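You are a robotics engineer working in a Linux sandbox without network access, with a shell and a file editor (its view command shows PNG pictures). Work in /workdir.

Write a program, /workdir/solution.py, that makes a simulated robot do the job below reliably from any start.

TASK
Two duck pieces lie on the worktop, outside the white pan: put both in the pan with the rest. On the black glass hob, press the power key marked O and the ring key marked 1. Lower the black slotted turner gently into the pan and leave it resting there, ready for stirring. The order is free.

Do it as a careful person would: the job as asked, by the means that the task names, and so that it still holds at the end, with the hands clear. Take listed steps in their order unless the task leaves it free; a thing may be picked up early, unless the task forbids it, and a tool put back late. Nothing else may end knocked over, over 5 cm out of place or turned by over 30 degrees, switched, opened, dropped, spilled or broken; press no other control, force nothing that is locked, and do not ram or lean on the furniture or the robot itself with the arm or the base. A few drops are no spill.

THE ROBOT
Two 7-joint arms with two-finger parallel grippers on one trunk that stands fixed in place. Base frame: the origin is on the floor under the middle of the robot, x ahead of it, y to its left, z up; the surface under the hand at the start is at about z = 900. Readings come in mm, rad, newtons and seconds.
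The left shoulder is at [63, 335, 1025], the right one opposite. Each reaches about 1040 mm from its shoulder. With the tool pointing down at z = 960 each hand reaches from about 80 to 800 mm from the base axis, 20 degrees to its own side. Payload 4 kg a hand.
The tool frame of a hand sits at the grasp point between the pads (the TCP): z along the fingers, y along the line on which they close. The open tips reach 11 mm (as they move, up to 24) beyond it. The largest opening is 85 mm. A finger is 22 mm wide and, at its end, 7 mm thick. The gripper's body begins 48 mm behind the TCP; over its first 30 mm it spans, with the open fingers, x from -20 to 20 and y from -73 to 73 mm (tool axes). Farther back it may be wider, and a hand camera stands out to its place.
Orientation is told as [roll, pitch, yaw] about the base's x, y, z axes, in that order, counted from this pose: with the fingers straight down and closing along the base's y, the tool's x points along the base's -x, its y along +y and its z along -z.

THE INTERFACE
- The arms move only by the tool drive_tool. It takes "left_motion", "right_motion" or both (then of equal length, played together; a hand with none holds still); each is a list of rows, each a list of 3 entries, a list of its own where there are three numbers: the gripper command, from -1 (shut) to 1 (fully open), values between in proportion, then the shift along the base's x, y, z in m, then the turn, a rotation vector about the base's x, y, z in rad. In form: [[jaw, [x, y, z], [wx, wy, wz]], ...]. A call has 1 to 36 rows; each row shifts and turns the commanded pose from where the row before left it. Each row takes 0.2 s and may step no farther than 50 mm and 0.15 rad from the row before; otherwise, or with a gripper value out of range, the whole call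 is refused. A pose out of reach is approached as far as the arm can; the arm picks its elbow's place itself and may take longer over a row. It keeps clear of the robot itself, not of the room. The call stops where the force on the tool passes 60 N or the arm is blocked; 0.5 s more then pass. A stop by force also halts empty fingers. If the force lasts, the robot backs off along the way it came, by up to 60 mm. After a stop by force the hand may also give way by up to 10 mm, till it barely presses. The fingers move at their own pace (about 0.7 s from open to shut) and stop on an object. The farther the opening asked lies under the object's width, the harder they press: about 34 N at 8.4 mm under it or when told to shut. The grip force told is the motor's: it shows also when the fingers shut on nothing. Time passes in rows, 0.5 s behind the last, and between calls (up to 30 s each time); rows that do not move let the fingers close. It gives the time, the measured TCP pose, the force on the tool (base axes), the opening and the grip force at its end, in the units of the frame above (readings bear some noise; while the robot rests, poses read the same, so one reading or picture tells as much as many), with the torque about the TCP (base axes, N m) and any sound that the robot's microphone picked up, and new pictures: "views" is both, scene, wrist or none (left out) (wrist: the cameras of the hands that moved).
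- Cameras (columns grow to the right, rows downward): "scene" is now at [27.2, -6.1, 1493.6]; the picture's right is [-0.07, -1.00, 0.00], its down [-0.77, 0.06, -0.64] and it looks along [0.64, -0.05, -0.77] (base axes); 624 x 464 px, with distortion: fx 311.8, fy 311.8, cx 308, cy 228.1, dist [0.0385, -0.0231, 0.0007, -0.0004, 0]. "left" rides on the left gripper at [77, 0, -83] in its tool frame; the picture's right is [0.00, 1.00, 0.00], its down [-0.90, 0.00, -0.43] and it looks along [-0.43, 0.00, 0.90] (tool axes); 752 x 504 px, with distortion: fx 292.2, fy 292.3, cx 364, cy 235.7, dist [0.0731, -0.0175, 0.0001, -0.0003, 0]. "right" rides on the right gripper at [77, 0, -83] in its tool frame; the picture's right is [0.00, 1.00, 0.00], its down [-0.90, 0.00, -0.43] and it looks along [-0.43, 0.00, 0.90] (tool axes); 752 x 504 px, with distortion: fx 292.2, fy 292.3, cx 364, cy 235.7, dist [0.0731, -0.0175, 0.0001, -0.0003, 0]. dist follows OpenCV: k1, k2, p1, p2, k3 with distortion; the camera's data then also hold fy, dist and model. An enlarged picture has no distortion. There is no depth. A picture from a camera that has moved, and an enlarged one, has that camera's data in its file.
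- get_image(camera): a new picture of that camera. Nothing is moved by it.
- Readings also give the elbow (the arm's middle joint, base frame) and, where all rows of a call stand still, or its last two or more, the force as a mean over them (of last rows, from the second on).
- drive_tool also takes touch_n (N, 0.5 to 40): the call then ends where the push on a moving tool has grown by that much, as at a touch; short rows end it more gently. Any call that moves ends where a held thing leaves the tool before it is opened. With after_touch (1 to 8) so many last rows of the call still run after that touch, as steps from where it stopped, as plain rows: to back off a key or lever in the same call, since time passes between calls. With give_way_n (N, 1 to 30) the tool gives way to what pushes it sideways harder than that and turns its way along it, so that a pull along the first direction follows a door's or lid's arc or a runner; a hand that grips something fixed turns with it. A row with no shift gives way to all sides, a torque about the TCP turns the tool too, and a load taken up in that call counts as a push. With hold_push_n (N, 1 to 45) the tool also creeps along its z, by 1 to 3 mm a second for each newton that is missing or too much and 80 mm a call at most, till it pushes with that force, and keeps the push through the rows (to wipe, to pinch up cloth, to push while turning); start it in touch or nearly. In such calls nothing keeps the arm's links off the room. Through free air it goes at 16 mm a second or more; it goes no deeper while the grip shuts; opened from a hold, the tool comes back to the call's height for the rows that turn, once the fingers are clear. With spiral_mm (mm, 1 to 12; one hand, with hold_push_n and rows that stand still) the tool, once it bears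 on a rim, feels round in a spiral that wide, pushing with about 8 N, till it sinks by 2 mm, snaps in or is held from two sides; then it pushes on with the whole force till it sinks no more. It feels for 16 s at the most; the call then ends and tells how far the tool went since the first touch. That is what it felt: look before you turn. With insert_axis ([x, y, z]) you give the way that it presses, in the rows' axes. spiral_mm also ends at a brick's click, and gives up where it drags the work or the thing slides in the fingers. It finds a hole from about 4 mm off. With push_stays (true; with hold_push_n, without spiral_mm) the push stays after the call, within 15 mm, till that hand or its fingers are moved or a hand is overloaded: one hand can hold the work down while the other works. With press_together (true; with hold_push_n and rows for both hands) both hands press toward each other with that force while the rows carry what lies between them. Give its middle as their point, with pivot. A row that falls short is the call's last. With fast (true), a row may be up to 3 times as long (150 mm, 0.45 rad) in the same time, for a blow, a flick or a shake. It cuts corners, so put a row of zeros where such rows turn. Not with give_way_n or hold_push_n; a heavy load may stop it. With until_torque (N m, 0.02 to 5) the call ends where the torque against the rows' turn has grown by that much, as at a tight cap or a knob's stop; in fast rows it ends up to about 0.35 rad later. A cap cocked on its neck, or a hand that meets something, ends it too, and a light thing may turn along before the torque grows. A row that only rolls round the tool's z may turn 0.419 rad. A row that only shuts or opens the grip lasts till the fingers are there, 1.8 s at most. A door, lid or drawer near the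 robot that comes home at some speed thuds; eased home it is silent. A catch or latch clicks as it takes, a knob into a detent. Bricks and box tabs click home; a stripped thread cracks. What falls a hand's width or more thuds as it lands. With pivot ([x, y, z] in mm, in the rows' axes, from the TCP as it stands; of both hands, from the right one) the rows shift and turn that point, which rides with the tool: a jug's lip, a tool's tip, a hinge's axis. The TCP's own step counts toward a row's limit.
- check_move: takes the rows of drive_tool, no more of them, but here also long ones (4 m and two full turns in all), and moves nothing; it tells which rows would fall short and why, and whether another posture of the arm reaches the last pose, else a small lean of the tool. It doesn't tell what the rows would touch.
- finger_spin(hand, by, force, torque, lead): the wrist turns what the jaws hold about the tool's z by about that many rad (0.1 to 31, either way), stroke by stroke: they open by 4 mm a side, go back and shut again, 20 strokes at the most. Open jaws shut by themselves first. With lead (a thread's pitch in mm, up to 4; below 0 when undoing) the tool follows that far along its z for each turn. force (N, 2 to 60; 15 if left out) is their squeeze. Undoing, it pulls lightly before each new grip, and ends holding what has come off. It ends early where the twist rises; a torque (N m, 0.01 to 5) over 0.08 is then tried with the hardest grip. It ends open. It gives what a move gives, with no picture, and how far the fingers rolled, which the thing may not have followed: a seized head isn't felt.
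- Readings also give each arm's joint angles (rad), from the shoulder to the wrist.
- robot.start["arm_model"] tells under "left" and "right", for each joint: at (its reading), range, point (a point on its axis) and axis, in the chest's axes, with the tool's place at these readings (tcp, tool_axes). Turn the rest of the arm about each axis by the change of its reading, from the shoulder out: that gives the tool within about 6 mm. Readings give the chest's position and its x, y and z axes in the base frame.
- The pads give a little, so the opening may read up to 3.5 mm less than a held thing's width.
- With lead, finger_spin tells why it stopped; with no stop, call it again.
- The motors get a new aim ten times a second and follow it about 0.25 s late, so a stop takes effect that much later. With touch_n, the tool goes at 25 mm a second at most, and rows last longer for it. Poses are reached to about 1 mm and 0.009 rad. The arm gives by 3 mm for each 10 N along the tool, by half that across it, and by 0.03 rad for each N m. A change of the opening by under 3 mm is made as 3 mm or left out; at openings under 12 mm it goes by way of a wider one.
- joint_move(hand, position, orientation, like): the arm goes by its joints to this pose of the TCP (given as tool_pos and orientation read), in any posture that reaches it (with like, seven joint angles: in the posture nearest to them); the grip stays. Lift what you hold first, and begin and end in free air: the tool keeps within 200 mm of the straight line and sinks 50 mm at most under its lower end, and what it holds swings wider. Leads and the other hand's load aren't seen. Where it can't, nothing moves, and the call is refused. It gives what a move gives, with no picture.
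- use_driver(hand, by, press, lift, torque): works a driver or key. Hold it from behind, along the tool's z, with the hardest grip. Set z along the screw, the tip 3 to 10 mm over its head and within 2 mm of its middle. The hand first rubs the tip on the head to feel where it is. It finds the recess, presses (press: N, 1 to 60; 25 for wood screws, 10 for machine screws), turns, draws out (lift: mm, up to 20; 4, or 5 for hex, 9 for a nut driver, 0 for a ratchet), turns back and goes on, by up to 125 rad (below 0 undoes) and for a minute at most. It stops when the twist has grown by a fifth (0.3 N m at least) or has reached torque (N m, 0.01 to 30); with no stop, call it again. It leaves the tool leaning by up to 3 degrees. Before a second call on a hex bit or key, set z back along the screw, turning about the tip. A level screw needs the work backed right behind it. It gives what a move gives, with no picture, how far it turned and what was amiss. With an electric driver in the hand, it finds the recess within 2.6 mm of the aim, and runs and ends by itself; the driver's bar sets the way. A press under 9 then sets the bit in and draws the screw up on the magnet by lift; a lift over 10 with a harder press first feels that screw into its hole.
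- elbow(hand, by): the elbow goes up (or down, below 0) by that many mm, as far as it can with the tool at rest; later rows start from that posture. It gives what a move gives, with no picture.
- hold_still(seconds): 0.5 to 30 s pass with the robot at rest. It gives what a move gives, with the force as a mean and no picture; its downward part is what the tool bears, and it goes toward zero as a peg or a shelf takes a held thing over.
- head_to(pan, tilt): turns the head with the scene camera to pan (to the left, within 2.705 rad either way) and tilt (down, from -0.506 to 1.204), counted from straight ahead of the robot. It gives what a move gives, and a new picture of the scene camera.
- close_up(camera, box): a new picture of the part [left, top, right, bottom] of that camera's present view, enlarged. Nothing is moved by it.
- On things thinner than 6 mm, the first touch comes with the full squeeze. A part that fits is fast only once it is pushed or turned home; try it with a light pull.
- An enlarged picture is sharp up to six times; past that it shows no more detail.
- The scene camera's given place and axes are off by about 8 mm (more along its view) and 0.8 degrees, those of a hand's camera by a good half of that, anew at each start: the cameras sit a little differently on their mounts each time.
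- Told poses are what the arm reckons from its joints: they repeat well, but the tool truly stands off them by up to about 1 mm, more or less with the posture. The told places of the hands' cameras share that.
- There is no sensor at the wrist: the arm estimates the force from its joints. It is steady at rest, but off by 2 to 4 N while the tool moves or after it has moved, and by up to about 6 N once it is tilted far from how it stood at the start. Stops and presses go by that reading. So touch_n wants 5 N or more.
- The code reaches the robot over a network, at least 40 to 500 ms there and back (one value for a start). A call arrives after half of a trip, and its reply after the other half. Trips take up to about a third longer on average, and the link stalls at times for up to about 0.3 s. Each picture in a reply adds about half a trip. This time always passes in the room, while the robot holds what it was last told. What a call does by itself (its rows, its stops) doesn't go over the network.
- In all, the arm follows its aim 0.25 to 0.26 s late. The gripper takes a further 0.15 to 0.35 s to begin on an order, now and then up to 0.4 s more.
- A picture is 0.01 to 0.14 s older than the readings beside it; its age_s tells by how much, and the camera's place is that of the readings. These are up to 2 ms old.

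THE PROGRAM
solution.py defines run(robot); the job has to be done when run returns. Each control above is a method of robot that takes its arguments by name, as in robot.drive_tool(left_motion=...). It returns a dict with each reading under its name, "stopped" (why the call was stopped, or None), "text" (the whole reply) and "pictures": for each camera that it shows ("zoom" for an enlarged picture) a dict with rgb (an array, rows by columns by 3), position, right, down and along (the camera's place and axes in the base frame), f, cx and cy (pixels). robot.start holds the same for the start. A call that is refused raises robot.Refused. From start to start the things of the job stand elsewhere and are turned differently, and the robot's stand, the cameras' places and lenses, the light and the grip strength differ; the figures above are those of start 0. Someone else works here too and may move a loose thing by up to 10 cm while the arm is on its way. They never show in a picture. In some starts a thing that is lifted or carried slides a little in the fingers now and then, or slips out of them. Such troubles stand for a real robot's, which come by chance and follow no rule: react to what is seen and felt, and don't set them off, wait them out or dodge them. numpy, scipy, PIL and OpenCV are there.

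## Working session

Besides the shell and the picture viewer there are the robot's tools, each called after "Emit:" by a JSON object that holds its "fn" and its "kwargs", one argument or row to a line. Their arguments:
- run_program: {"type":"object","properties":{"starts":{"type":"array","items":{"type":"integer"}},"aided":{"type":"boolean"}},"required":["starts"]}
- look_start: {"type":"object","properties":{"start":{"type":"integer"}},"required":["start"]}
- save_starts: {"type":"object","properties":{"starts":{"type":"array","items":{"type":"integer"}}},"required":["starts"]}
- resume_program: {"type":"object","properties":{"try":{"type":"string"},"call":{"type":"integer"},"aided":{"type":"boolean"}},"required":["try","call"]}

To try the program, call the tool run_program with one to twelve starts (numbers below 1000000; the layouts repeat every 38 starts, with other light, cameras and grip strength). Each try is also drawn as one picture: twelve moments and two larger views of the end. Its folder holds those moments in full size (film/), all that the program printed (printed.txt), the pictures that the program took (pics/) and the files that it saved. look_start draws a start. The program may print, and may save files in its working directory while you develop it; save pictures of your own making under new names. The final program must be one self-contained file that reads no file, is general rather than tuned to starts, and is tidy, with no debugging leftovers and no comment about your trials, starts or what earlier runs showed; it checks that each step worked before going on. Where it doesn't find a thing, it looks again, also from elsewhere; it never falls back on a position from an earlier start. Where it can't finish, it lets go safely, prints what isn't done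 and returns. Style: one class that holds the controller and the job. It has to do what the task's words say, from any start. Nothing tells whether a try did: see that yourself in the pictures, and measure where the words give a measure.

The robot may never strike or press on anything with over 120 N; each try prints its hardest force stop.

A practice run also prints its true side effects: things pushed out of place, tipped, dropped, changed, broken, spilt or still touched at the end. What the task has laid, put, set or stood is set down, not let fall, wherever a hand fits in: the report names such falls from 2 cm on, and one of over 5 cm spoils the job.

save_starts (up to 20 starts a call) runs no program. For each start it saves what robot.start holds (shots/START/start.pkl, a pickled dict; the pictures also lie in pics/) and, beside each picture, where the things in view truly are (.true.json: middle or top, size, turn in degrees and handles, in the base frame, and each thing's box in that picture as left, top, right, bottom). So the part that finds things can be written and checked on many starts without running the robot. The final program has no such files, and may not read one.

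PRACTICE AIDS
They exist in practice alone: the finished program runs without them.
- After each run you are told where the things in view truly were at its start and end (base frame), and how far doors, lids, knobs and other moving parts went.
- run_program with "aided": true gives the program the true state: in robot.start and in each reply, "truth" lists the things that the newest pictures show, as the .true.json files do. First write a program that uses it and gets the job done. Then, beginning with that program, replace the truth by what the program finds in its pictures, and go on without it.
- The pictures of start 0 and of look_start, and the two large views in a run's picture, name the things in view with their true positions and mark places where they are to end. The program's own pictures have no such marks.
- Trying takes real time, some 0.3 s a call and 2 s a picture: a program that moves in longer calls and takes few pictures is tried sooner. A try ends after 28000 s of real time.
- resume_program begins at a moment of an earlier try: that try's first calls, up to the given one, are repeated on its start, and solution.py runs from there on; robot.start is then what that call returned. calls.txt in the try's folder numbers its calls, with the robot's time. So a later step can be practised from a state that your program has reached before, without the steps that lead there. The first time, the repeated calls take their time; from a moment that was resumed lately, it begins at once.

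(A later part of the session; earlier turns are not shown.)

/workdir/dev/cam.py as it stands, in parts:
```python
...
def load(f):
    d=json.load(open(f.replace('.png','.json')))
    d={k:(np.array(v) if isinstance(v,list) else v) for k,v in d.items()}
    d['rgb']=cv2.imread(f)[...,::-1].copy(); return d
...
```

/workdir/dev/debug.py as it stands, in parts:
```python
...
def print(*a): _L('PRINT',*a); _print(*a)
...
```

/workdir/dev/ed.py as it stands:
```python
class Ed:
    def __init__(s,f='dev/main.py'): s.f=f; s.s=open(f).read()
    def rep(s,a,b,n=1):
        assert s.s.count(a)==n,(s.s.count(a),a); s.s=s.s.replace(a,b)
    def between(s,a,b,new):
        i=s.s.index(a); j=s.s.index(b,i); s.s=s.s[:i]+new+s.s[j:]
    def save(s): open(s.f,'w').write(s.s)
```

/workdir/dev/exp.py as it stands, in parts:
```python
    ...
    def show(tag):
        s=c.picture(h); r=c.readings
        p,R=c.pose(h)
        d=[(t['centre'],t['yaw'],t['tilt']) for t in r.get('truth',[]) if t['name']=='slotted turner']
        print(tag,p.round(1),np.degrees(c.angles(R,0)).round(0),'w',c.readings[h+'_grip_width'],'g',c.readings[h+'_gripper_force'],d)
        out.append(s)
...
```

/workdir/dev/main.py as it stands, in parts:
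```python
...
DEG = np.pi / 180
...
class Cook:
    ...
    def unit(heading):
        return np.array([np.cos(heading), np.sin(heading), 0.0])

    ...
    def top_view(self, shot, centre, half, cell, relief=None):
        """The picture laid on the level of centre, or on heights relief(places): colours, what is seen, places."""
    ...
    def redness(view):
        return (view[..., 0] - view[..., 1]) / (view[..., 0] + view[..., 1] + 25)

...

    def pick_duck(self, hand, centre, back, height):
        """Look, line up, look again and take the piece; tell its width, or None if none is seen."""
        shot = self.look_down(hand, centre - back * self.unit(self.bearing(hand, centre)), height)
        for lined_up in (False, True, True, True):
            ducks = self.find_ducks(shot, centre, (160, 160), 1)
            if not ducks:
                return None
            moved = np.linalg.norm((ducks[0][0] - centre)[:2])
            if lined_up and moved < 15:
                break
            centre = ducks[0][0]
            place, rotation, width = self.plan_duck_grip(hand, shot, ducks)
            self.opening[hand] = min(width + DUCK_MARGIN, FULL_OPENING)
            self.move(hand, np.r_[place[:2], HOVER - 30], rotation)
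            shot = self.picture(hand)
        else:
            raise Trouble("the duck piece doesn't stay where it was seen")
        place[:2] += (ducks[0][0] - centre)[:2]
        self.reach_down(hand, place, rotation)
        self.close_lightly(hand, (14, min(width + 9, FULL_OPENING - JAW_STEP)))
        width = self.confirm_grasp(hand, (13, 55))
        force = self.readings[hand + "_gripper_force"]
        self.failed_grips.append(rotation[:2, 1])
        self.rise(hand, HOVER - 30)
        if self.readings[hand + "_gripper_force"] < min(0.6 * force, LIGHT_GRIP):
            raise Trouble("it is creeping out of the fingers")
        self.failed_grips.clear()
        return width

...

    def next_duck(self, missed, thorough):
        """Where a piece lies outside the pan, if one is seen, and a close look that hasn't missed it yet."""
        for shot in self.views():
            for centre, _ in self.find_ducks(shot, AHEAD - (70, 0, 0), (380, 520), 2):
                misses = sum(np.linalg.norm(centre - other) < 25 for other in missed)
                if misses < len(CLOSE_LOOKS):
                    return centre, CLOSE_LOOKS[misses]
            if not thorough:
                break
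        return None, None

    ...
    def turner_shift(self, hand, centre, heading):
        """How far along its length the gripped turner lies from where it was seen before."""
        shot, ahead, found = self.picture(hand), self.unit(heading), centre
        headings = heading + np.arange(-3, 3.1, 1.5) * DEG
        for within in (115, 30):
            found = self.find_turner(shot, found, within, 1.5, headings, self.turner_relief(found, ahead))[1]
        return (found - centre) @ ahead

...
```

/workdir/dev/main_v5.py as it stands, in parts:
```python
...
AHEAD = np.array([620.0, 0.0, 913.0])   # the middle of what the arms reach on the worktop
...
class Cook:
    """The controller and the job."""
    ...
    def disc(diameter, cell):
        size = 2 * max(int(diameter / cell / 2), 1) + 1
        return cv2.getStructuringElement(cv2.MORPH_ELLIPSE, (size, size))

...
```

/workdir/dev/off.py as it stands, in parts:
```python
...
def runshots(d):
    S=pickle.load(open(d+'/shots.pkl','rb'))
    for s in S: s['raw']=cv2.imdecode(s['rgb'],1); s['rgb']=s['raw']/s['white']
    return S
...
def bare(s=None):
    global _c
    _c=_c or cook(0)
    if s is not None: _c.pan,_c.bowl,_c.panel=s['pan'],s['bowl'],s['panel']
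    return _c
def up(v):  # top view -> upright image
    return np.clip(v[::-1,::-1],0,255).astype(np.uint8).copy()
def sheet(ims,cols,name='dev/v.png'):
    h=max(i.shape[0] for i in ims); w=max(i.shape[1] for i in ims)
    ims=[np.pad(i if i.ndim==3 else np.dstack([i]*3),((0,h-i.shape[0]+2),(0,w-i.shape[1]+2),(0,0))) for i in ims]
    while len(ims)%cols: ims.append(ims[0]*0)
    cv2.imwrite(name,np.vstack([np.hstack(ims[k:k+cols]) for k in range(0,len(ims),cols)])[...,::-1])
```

```bash
cd /workdir && cp dev/main.py solution.py; grep -h turner_shift runs/025_*/log.txt | tr '\n' ' '; echo; grep -n "find_ducks\|plan_duck\|map_pan\|PRINT" runs/025_start89/log.txt | cut -c1-170 | head -50
```

```text
   turner_shift (right) -> -9.36 cpu0.3    turner_shift (right) -> -15.10 cpu0.4    turner_shift (right) -> -15.24 cpu0.4    turner_shift (right) -> -11.98 cpu0.4    turner_shift (right) -> -17.07 cpu0.4    turner_shift (right) -> -14.01 cpu0.4    turner_shift (right) -> -6.17 cpu0.5    turner_shift (right) -> -1.40 cpu0.4    turner_shift (right) -> -22.54 cpu0.4 
14:   map_pan () -> 0 cpu0.3
17:   find_ducks (shot3) -> (([323,-210,914] ~) ([241,-72,914] ~)) cpu0.0
19:   find_ducks (shot4) -> (([237,-74,914] ~)) cpu0.0
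20:   plan_duck_grip (right shot4) -> ([237,-74,924] R(110,-0,0) 26.44) cpu0.1
22:   find_ducks (shot5) -> (([245,-81,914] ~) ([318,-214,914] ~)) cpu0.0
48:   plan_duck_spot (right) -> ([754,-188,939] R(-1,15,0)) cpu0.1
62:   map_pan () -> 704 cpu0.3
65:   find_ducks (shot8) -> (([323,-211,914] ~)) cpu0.0
67:   find_ducks (shot9) -> () cpu0.0
70:   find_ducks (shot10) -> (([323,-211,914] ~)) cpu0.0
72:   find_ducks (shot11) -> () cpu0.0
76:   find_ducks (shot12) -> (([323,-211,914] ~)) cpu0.0
78:   find_ducks (shot13) -> () cpu0.0
80:   find_ducks (shot14) -> (([323,-211,914] ~)) cpu0.0
81:   find_ducks (shot15) -> (([326,-210,914] ~)) cpu0.0
82:   find_ducks (shot16) -> (([320,-210,914] ~)) cpu0.0
85:   find_ducks (shot17) -> () cpu0.0
88:   find_ducks (shot18) -> () cpu0.0
111:PRINT Turner: it slipped out of the fingers
195:PRINT Not done: the duck pieces put in the pan
```

```bash
cd /workdir && cat > dev/t23.py <<'E'
from off import *
S=runshots('runs/025_start89')
ims=[]
for i in (4,5,9,11,13,18):
    s=S[i]; c=bare(s)
    view,seen,places=c.top_view(s,np.array([328,-219,913.5]),(60,60),1)
    v=cv2.GaussianBlur(view,(0,0),.7)
    red,sur=c.redness(v),v[...,0]-v[...,1]
    m=(red>.09)&(sur>14)&seen
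    print(i,s['white'].round(2),'n',m.sum(),'seen',seen[45:75,45:75].mean().round(2),'sur',np.percentile(sur[50:70,50:70],[10,50,90]).round(),'red',np.percentile(red[50:70,50:70],[10,50,90]).round(2),'rgb',np.median(v[50:70,50:70].reshape(-1,3),0).round(),'top',np.percentile(v[...,1],[50,80]).round())
    ims.append(cv2.resize(s['raw'],None,fx=.6,fy=.6))
sheet(ims,3)
E
python3 dev/t23.py
```

```text
4 [1.09 0.98 0.93] n 233 seen 1.0 sur [-10.  10.  49.] red [-0.02  0.03  0.13] rgb [222. 203. 199.] top [231. 246.]
5 [1.09 0.98 0.93] n 744 seen 0.55 sur [47. 64. 73.] red [0.11 0.18 0.24] rgb [202. 137. 127.] top [218. 241.]
9 [1.09 0.98 0.93] n 234 seen 1.0 sur [-8. 10. 46.] red [-0.02  0.03  0.13] rgb [203. 185. 179.] top [211. 226.]
11 [1.09 0.98 0.93] n 190 seen 1.0 sur [-14.   6.  28.] red [-0.03  0.01  0.09] rgb [218. 212. 212.] top [229. 241.]
13 [1.09 0.98 0.93] n 152 seen 1.0 sur [-18.   6.  38.] red [-0.04  0.02  0.09] rgb [230. 216. 212.] top [247. 260.]
18 [1.09 0.98 0.93] n 0 seen 0.0 sur [-1.  3. 43.] red [-0.01  0.05  0.17] rgb [108.  65.  59.] top [107. 242.]
```

View /workdir/dev/v.png

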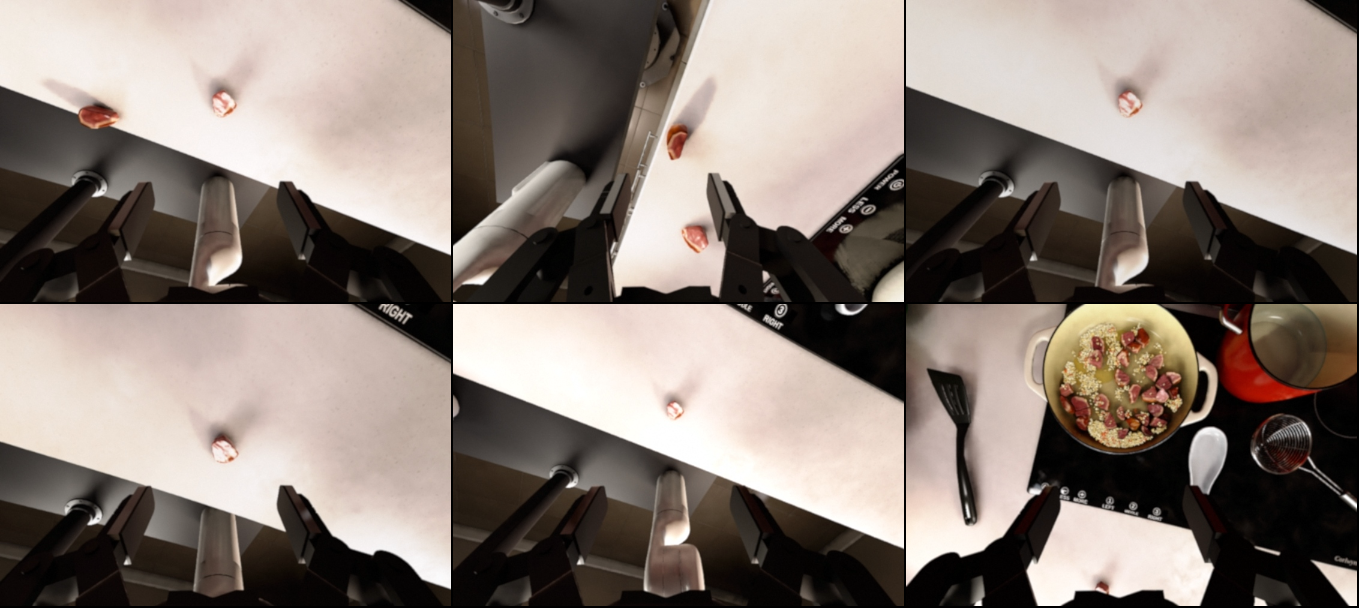

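```bash
cd /workdir && cat > dev/t23.py <<'E'
from off import *
S=runshots('runs/025_start89')
A=[];B=[];C=[]
for i in (4,9,11,13,5):
    s=S[i]; c=bare(s)
    view,seen,places=c.top_view(s,np.array([326,-216,913.5]),(45,45),1)
    v=cv2.GaussianBlur(view,(0,0),.7)
    red,sur=c.redness(v),v[...,0]-v[...,1]
    m=(red>.09)&(sur>14)&seen
    z=lambda x: cv2.resize(up(x),None,fx=3,fy=3,interpolation=cv2.INTER_NEAREST)
    A.append(z(view*s['white'])); B.append(z(np.dstack([m*255.,(red>.05)*(sur>14)*255.,m*255.]))); C.append(z(np.dstack([128+red*800]*3)))
sheet(A+B+C,5)
E
python3 dev/t23.py; ls dev/*.py | tr '\n' ' '
```

```text
dev/base.py dev/cam.py dev/cat.py dev/debug.py dev/e1.py dev/e2.py dev/e3.py dev/e4.py dev/e5.py dev/e6.py dev/e7.py dev/ed.py dev/exp.py dev/exp_duck.py dev/exp_grip.py dev/exp_slip.py dev/exp_slip2.py dev/main.py dev/main_v1.py dev/main_v2.py dev/main_v3.py dev/main_v4.py dev/main_v5.py dev/mont.py dev/off.py dev/resume_head.py dev/t.py dev/t1.py dev/t10.py dev/t11.py dev/t11b.py dev/t12.py dev/t13.py dev/t14.py dev/t15.py dev/t16.py dev/t17.py dev/t18.py dev/t19.py dev/t2.py dev/t20.py dev/t21.py dev/t22.py dev/t23.py dev/t3.py dev/t4.py dev/t5.py dev/t6.py dev/t7.py dev/t8.py dev/t9.py dev/tab.py 
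```

View /workdir/dev/v.png

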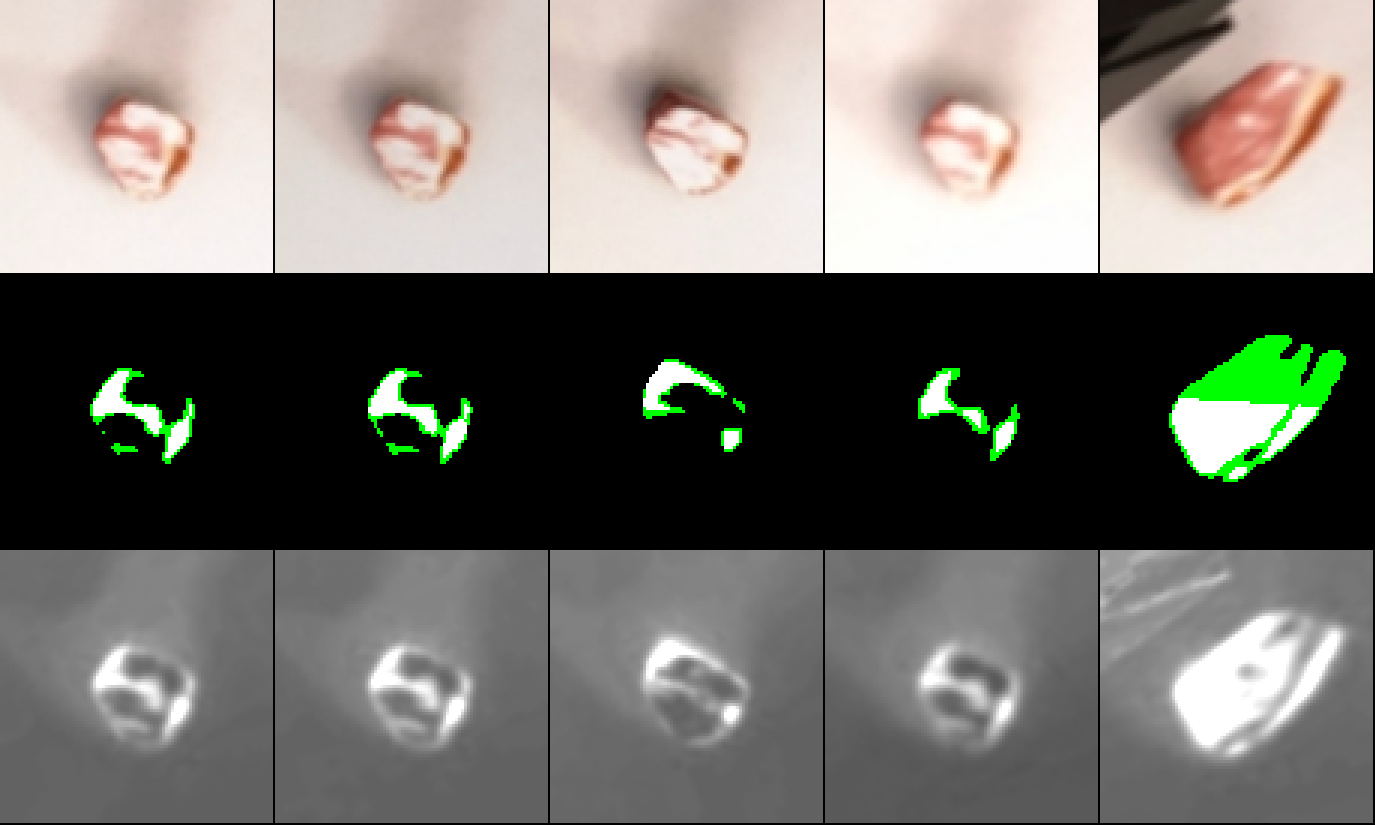

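```bash
cd /workdir && cat > dev/mkset.py <<'E'
from off import *
out=[]
for d in sorted(glob.glob('runs/0*_start*/shots.pkl')):
    d=d[:-10]
    try: S=pickle.load(open(d+'/shots.pkl','rb'))
    except Exception: continue
    for i,s in enumerate(S):
        if not s.get('truth') or 'caller' not in s or s.get('pan') is None or 'white' not in s: continue
        cal=s['caller']
        if 'pick_duck' in cal or 'next_duck' in cal or (cal.startswith('views') ):
            if s['camera']!='scene' and len(s.get('gripper',()))!=4: continue
            ducks=[t for t in s['truth'] if t['name']=='duck piece' and np.linalg.norm(np.subtract(t['centre'][:2],s['pan'][:2]))>160]
            out.append(dict(s,ducks=ducks,truth=None,name=d[5:]+':%d'%i))
pickle.dump(out,open('dev/duckset.pkl','wb'))
import collections
print(len(out),collections.Counter((s['camera'],s['caller']) for s in out))
print(out[-3]['ducks'])
E
python3 dev/mkset.py; nproc
```

```text
424 Counter({('scene', 'next_duck/views'): 176, ('right', 'pick_duck/look_down'): 121, ('right', 'put_ducks_in_pan/pick_duck'): 117, ('left', 'pick_duck/look_down'): 4, ('left', 'views/look_down'): 3, ('right', 'views/look_down'): 3})
[{'name': 'duck piece', 'centre': [476.0, -343.0, 904.0], 'size': [31.0, 39.0, 25.0], 'yaw': -155.0, 'tilt': 151, 'foot_top_z': [881.0, 926.0]}]
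2
```

```bash
cd /workdir && cat > dev/t24.py <<'E'
from off import *
import importlib.util,sys
spec=importlib.util.spec_from_file_location('old','dev/main_v5.py'); old=importlib.util.module_from_spec(spec); spec.loader.exec_module(old)
D=pickle.load(open('dev/duckset.pkl','rb'))
res={'old':[],'new':[]}; show=[]
for s in D:
    s['rgb']=cv2.imdecode(s['rgb'],1)/s['white']
    c=bare(s); T=[np.array(t['centre']) for t in s['ducks']]
    close='pick_duck' in s['caller']
    if close:
        tcp=s['gripper'][0]
        near=min(T,key=lambda t:np.linalg.norm((t-tcp)[:2])) if T else tcp
        args=(near,(160,160),1)
    else: args=(AHEAD-(70,0,0),(380,520),2); near=None
    got={}
    for k,f in (('old',old.Cook.find_ducks),('new',Cook.find_ducks)):
        F=f(c,s,*args); got[k]=F
        for cen,o in F:
            if not T or min(np.linalg.norm((cen-t)[:2]) for t in T)>30: print(k,'FALSE',s['name'],s['camera'],cen.round(),np.round(sorted(cv2.minAreaRect(o)[1])))
        for t,tt in zip(T,s['ducks']):
            if close and t is not near: continue
            m=[(cen,o) for cen,o in F if np.linalg.norm((cen-t)[:2])<30]
            if not m: print(k,'MISS',s['name'],s['camera'],t); continue
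            if close: res[k].append((np.linalg.norm((m[0][0]-t)[:2]),cv2.contourArea(m[0][1]),tt['size'][0]))
    if close and T:
        a=[cv2.contourArea(got[k][0][1]) if got[k] else 0 for k in got]
        show.append((abs(a[1]-a[0]),s,near,got))
    s['rgb']=s['rgb'].astype(np.float16) if close else None
for k,r in res.items():
    r=np.array(r); print(k,len(r),'err',np.percentile(r[:,0],[50,90,100]).round(1),[np.percentile(r[r[:,2]==z,1],[0,5,50,95,100]).round() for z in (36,31)])
show.sort(key=lambda x:-x[0]); ims=[]
for d,s,near,got in show[:28]:
    c=bare(s); s=dict(s,rgb=s['rgb'].astype(float))
    v,_,_=c.top_view(s,np.r_[near[:2],913.5],(40,40),0.4); v=np.clip(v,0,255).astype(np.uint8).copy()
    for k,col in (('old',(0,0,255)),('new',(0,200,0))):
        for cen,o in got[k][:1]: cv2.polylines(v,[((o-near[:2])[:,::-1]/.4+100).astype(np.int32)],True,col,1)
    v=up(v); cv2.putText(v,s['name'][:3]+s['name'][9:],(2,12),0,.4,(0,0,0)); ims.append(v)
sheet(ims,7)
E
python3 - <<'E'
import sys; sys.path.insert(0,'dev')
from ed import Ed
e=Ed()
e.between('        meat = ((red > 0.09) & (surplus > 14) & seen)','            narrow, wide =','''        meat = (red > 0.09) & (surplus > 14) & seen
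        # White fat and glare show no red, but the thin line of skin round them is redder than its ground.
        redder = [cv2.morphologyEx(tint, cv2.MORPH_TOPHAT, self.disc(9, cell)) for tint in (red, surplus)]
        skin = (redder[0] > 0.02) & (redder[1] > 8) & seen & ndimage.binary_dilation(meat, self.disc(44, cell))
        whole = cv2.morphologyEx((meat | skin).astype(np.uint8), cv2.MORPH_CLOSE, self.disc(9, cell))
        solid = cv2.morphologyEx(ndimage.binary_fill_holes(whole).astype(np.uint8), cv2.MORPH_OPEN, self.disc(7, cell))
        labels, count = ndimage.label(solid)
        ducks = []
        for label in range(1, count + 1):
            lump = labels == label
            if not 200 < lump.sum() * cell ** 2 < 3200 or (lump & meat).sum() * cell ** 2 < 60:
                continue
            if np.median(surplus[lump & meat]) < 28 or flesh[lump & meat].mean() < 0.25:
                continue
            piece = whole & cv2.dilate(lump.astype(np.uint8), self.disc(24, cell))
            outline = cv2.convexHull(places[piece > 0, :2].astype(np.float32))
''')
e.save()
E
time python3 dev/t24.py
```

```text
old FALSE 007_start0:2 scene [444. -88. 914.] [36. 41.]
old MISS 007_start0:2 scene [424. -65. 914.]
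new FALSE 007_start0:2 scene [444. -88. 914.] [36. 41.]
new MISS 007_start0:2 scene [424. -65. 914.]
old FALSE 009_start36:3 scene [ 433. -233.  914.] [36. 45.]
old MISS 009_start36:3 scene [ 429. -203.  912.]
new FALSE 009_start36:3 scene [ 433. -233.  914.] [36. 45.]
new MISS 009_start36:3 scene [ 429. -203.  912.]
old MISS 016_start42:13 left [274.  45. 914.]
new MISS 016_start42:13 left [274.  45. 914.]
old MISS 016_start42:14 right [274.  45. 914.]
new MISS 016_start42:14 right [274.  45. 914.]
old MISS 025_start89:4 right [ 328. -219.  912.]
old MISS 025_start89:9 right [ 328. -219.  912.]
old MISS 025_start89:11 right [ 328. -219.  912.]
old MISS 025_start89:13 right [ 328. -219.  912.]
old MISS 025_start89:17 left [ 328. -219.  912.]
new MISS 025_start89:17 left [ 328. -219.  912.]
old MISS 025_start89:18 right [ 328. -219.  912.]
new MISS 025_start89:18 right [ 328. -219.  912.]
old 232 err [ 4.1  6.8 10.6] [array([ 496.,  619.,  730.,  908., 1084.]), array([ 636.,  771.,  903., 1134., 1166.])]
new 236 err [ 4.2  6.7 10.6] [array([ 546.,  668.,  749.,  922., 1084.]), array([ 737.,  801.,  912., 1141., 1226.])]
real	0m58.706s
user	0m57.771s
sys	0m0.906s
```

View /workdir/dev/v.png

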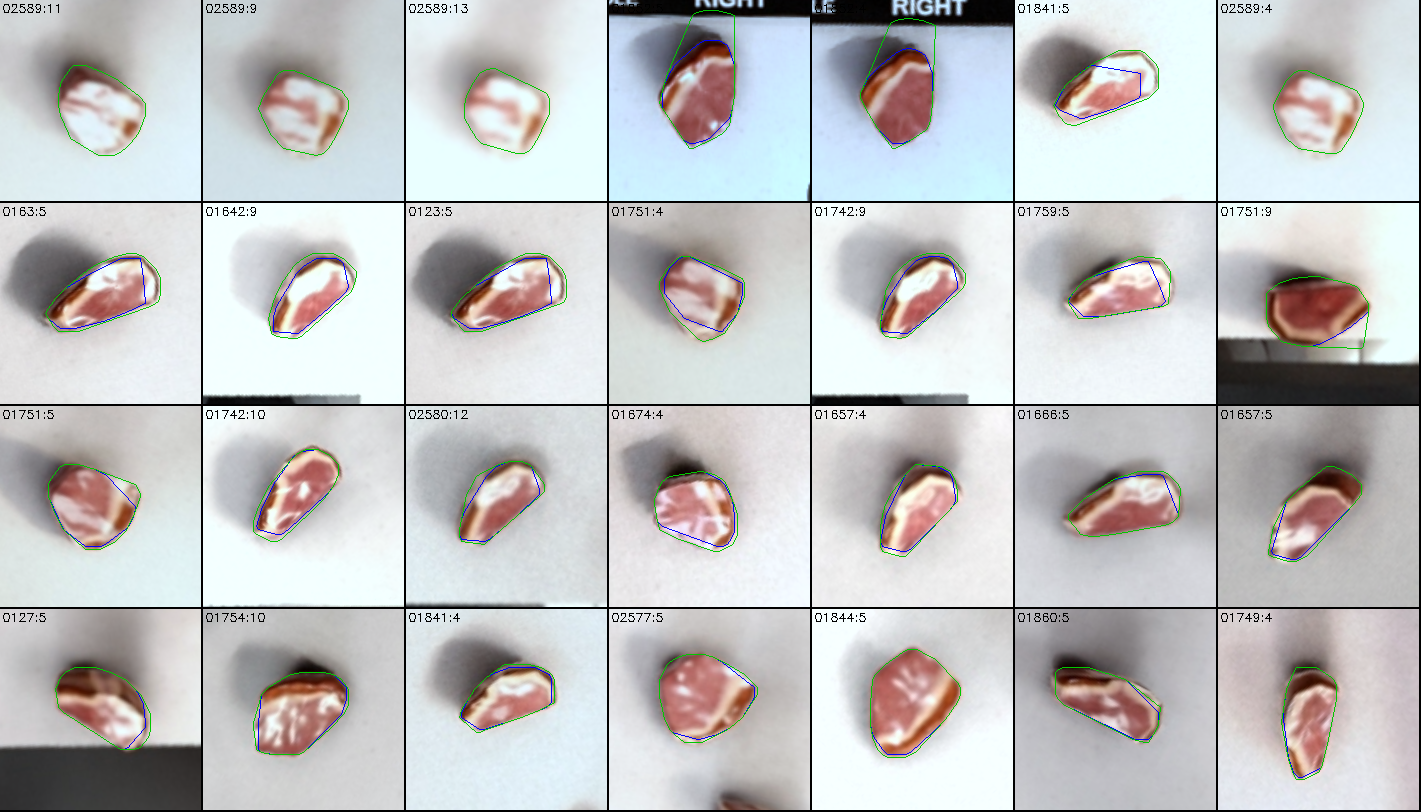

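```bash
cd /workdir && python3 - <<'E'
import sys; sys.path.insert(0,'dev')
from ed import Ed
e=Ed()
e.rep('''        skin = (redder[0] > 0.02) & (redder[1] > 8) & seen & ndimage.binary_dilation(meat, self.disc(44, cell))
''','''        bright = seen & (view[..., 0] > 0.6 * np.percentile(view[..., 0], 90))
        skin = (redder[0] > 0.02) & (redder[1] > 8) & bright & ndimage.binary_dilation(meat, self.disc(44, cell))
''')
e.save()
E
time python3 dev/t24.py | grep -v "^old [FM]"
```

```text
new FALSE 007_start0:2 scene [444. -88. 914.] [36. 41.]
new MISS 007_start0:2 scene [424. -65. 914.]
new FALSE 009_start36:3 scene [ 433. -233.  914.] [36. 45.]
new MISS 009_start36:3 scene [ 429. -203.  912.]
new MISS 016_start42:13 left [274.  45. 914.]
new MISS 016_start42:14 right [274.  45. 914.]
new MISS 025_start89:17 left [ 328. -219.  912.]
new MISS 025_start89:18 right [ 328. -219.  912.]
old 232 err [ 4.1  6.8 10.6] [array([ 496.,  619.,  730.,  908., 1084.]), array([ 636.,  771.,  903., 1134., 1166.])]
new 236 err [ 4.2  6.5 10.6] [array([ 546.,  668.,  746.,  922., 1084.]), array([ 737.,  801.,  911., 1135., 1166.])]
real	0m57.401s
user	0m56.934s
sys	0m0.747s
```

View /workdir/dev/v.png

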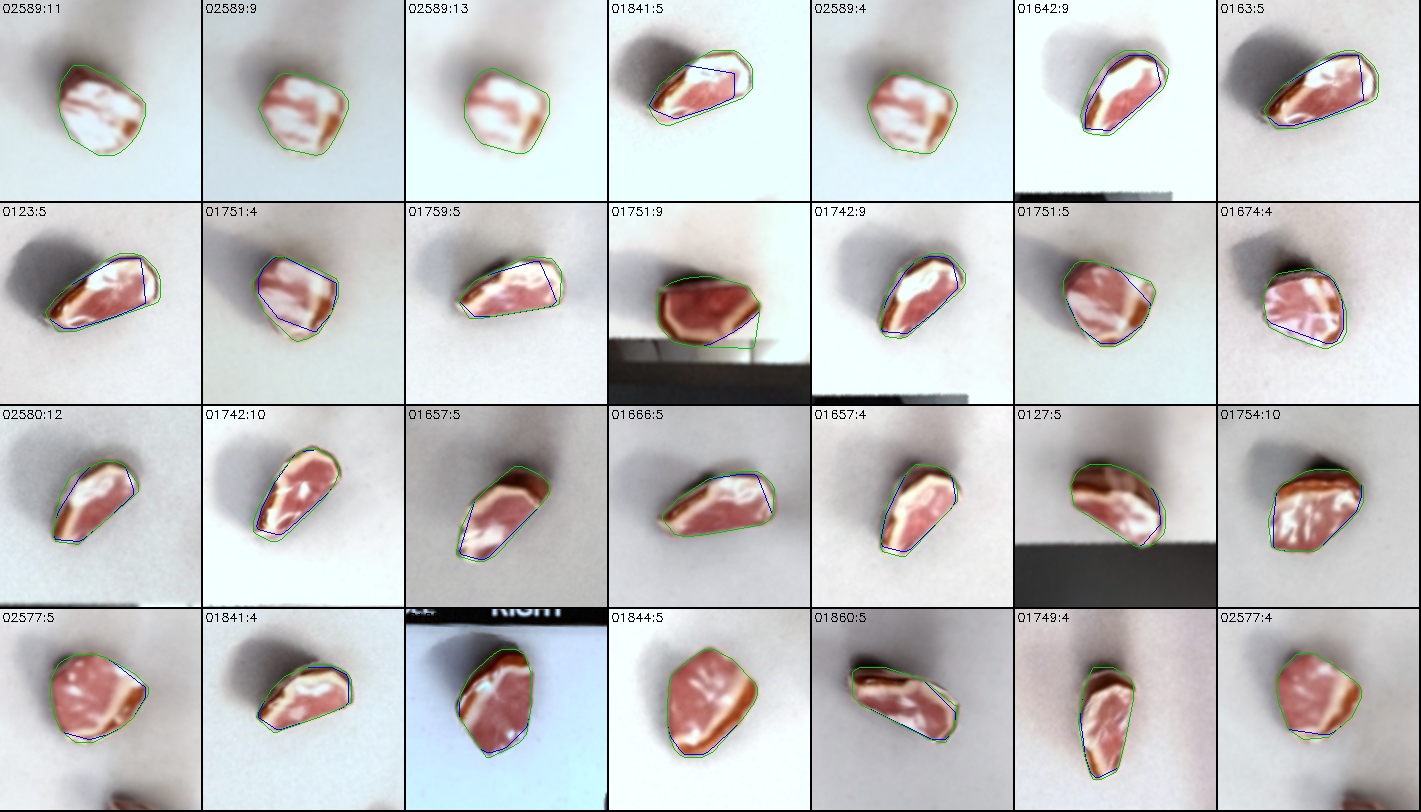

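```bash
cd /workdir && cat > dev/t25.py <<'E'
from off import *
G=[]
for d in sorted(glob.glob('runs/02[5-9]_start*')):
    try: S=runshots(d)
    except Exception: continue
    for i,s in enumerate(S):
        if s['caller'].endswith('turner_shift') or 'turner_shift' in s['caller']:
            t=[t for t in s['truth'] if t['name']=='slotted turner'][0]
            G.append((d[5:],s,np.array(t['centre']),t['yaw']*DEG))
s=pickle.load(open('runs/024_start64/out.pkl','rb'))[0]; G.append(('024',s,np.array([453,244,916.]),-2*DEG))
c=bare(); ims=[]
for n,s,cen,yaw in G:
    c.picture=lambda h:s
    print(n,[round(c.turner_shift('right',cen-e*c.unit(yaw),yaw)-e) for e in (0,-80,-30,30,80)])
    ims.append(cv2.resize(np.clip(s['rgb'],0,255).astype(np.uint8)[:330,200:530],None,fx=.8,fy=.8))
sheet(ims[:10],5)
E
python3 dev/t25.py
```

```text
025_start105 [-12, -8, -11, -13, -8]
025_start64 [-18, -13, -15, -15, -17]
025_start77 [-11, -12, -9, -10, -14]
025_start80 [-11, -11, -14, -12, -16]
025_start83 [-5, -6, -6, -6, -6]
025_start86 [-17, -18, -18, -16, -17]
025_start89 [-14, -16, -14, -15, -16]
025_start89 [-14, -12, -14, -14, -14]
025_start92 [-9, -9, -9, -14, -14]
024 [-8, -4, -8, -9, -10]
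```

View /workdir/dev/v.png

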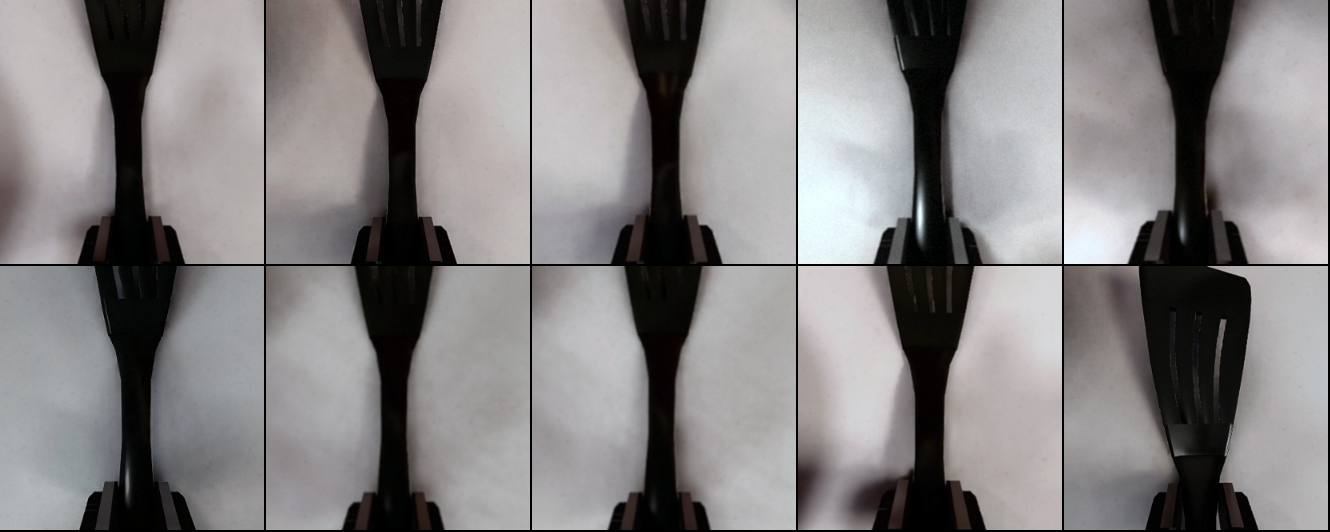

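```bash
cd /workdir && python3 - <<'E'
import sys; sys.path.insert(0,'dev')
from ed import Ed
e=Ed()
e.rep('''        if final and abs(self.turner_shift(hand, centre, heading)) > 25:
''','''        if final and not GRIP_SLACK[0] < self.turner_shift(hand, centre, heading) < GRIP_SLACK[1]:
''')
e.rep('''TURNER_OPENING = 48.0
''','''TURNER_OPENING = 48.0
GRIP_SLACK = (-38.0, 15.0)              # uneven, since a view that cuts off the blade reads short
''')
e.save()
E
for s in 80 83 86 89 92; do echo "== $s"; grep -B4 -A0 "PRINT.*slipped" runs/025_start$s/log.txt | grep -v TRUE | sed 's/ q \[[^]]*\]//; s/rt[0-9]* //' | cut -c1-190; done
```

```text
== 80
27 57s r close_lightly/set_opening 2 [373.6, -156.8, 924.9] F [0.5, 0.2, 1.9] w 28.0 g 27.9  
28 58s r rise/move 6 [373.4, -156.9, 942.2] F [0.4, -0.2, 0.9] w 28.0 g 0.1 stopped in row 2 (right hand): the held thing left the tool; the commanded pose is now the measured one 
PRINT Duck piece: it slipped out of the fingers
== 83
55 102s r close_lightly/set_opening 2 [347.6, -309.2, 924.2] F [0.4, 0.4, 2.1] w 30.4 g 18.0  
56 103s r rise/move 6 [347.1, -309.7, 972.4] F [0.3, 1.0, -1.2] w 32.3 g 2.0 stopped in row 4 (right hand): the held thing left the tool; the commanded pose is now the measured one 
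PRINT Duck piece: it slipped out of the fingers
== 86
25 54s r close_lightly/set_opening 2 [392.1, -276.6, 924.7] F [-1.5, 0.7, 1.5] w 31.9 g 0.0  
26 55s r close_lightly/set_opening 2 [392.1, -276.6, 924.8] F [-1.7, 0.5, 1.9] w 30.8 g 12.1  
27 56s r rise/move 6 [392.3, -276.5, 959.7] F [-1.3, -0.8, 1.0] w 30.8 g 0.1 stopped in row 3 (right hand): the held thing left the tool; the commanded pose is now the measured one 
PRINT Duck piece: it slipped out of the fingers
--
101 200s l pick_turner/set_opening 1 [848.2, 168.8, 927.0] F [-1.6, -1.0, -1.2] w 20.7 g 21.5  
102 202s l lift_turner/move 10 [848.0, 169.2, 983.4] F [-0.9, -0.5, -2.6] w 0.0 g 17.3 stopped in row 6 (left hand): the held thing left the tool; the commanded pose is now the measured one 
PRINT Turner: it slipped out of the fingers
== 89
   find_turner (shot22) -> (0.47 [552,144,915] 0.32) cpu0.2
   turner_shift (right) -> -6.17 cpu0.5
83 161s r lift_turner/move 10 [505.5, 129.0, 1003.9] F [0.6, -1.8, -1.2] w 0.0 g 23.6 stopped in row 7 (right hand): the held thing left the tool; the commanded pose is now the measured one 
PRINT Turner: it slipped out of the fingers
== 92
54 106s r close_lightly/set_opening 2 [452.2, -199.1, 924.2] F [-0.6, 0.2, 1.0] w 30.8 g 7.8  
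55 106s r rise/move 6 [452.0, -199.2, 951.5] F [-0.7, 0.1, -1.3] w 30.8 g 0.0 stopped in row 3 (right hand): the held thing left the tool; the commanded pose is now the measured one 
PRINT Duck piece: it slipped out of the fingers
--
74 138s r rise/move 6 [451.1, -195.8, 1010.5] F [-1.1, 0.4, -2.1] w 33.6 g 7.6  
75 139s r look_down/move 10 [563.8, -202.2, 1038.5] F [-2.7, 0.5, -0.4] w 29.6 g 0.0 stopped in row 4 (right hand): the held thing left the tool; the commanded pose is now the measured one 
PRINT Duck piece: it slipped out of the fingers
```

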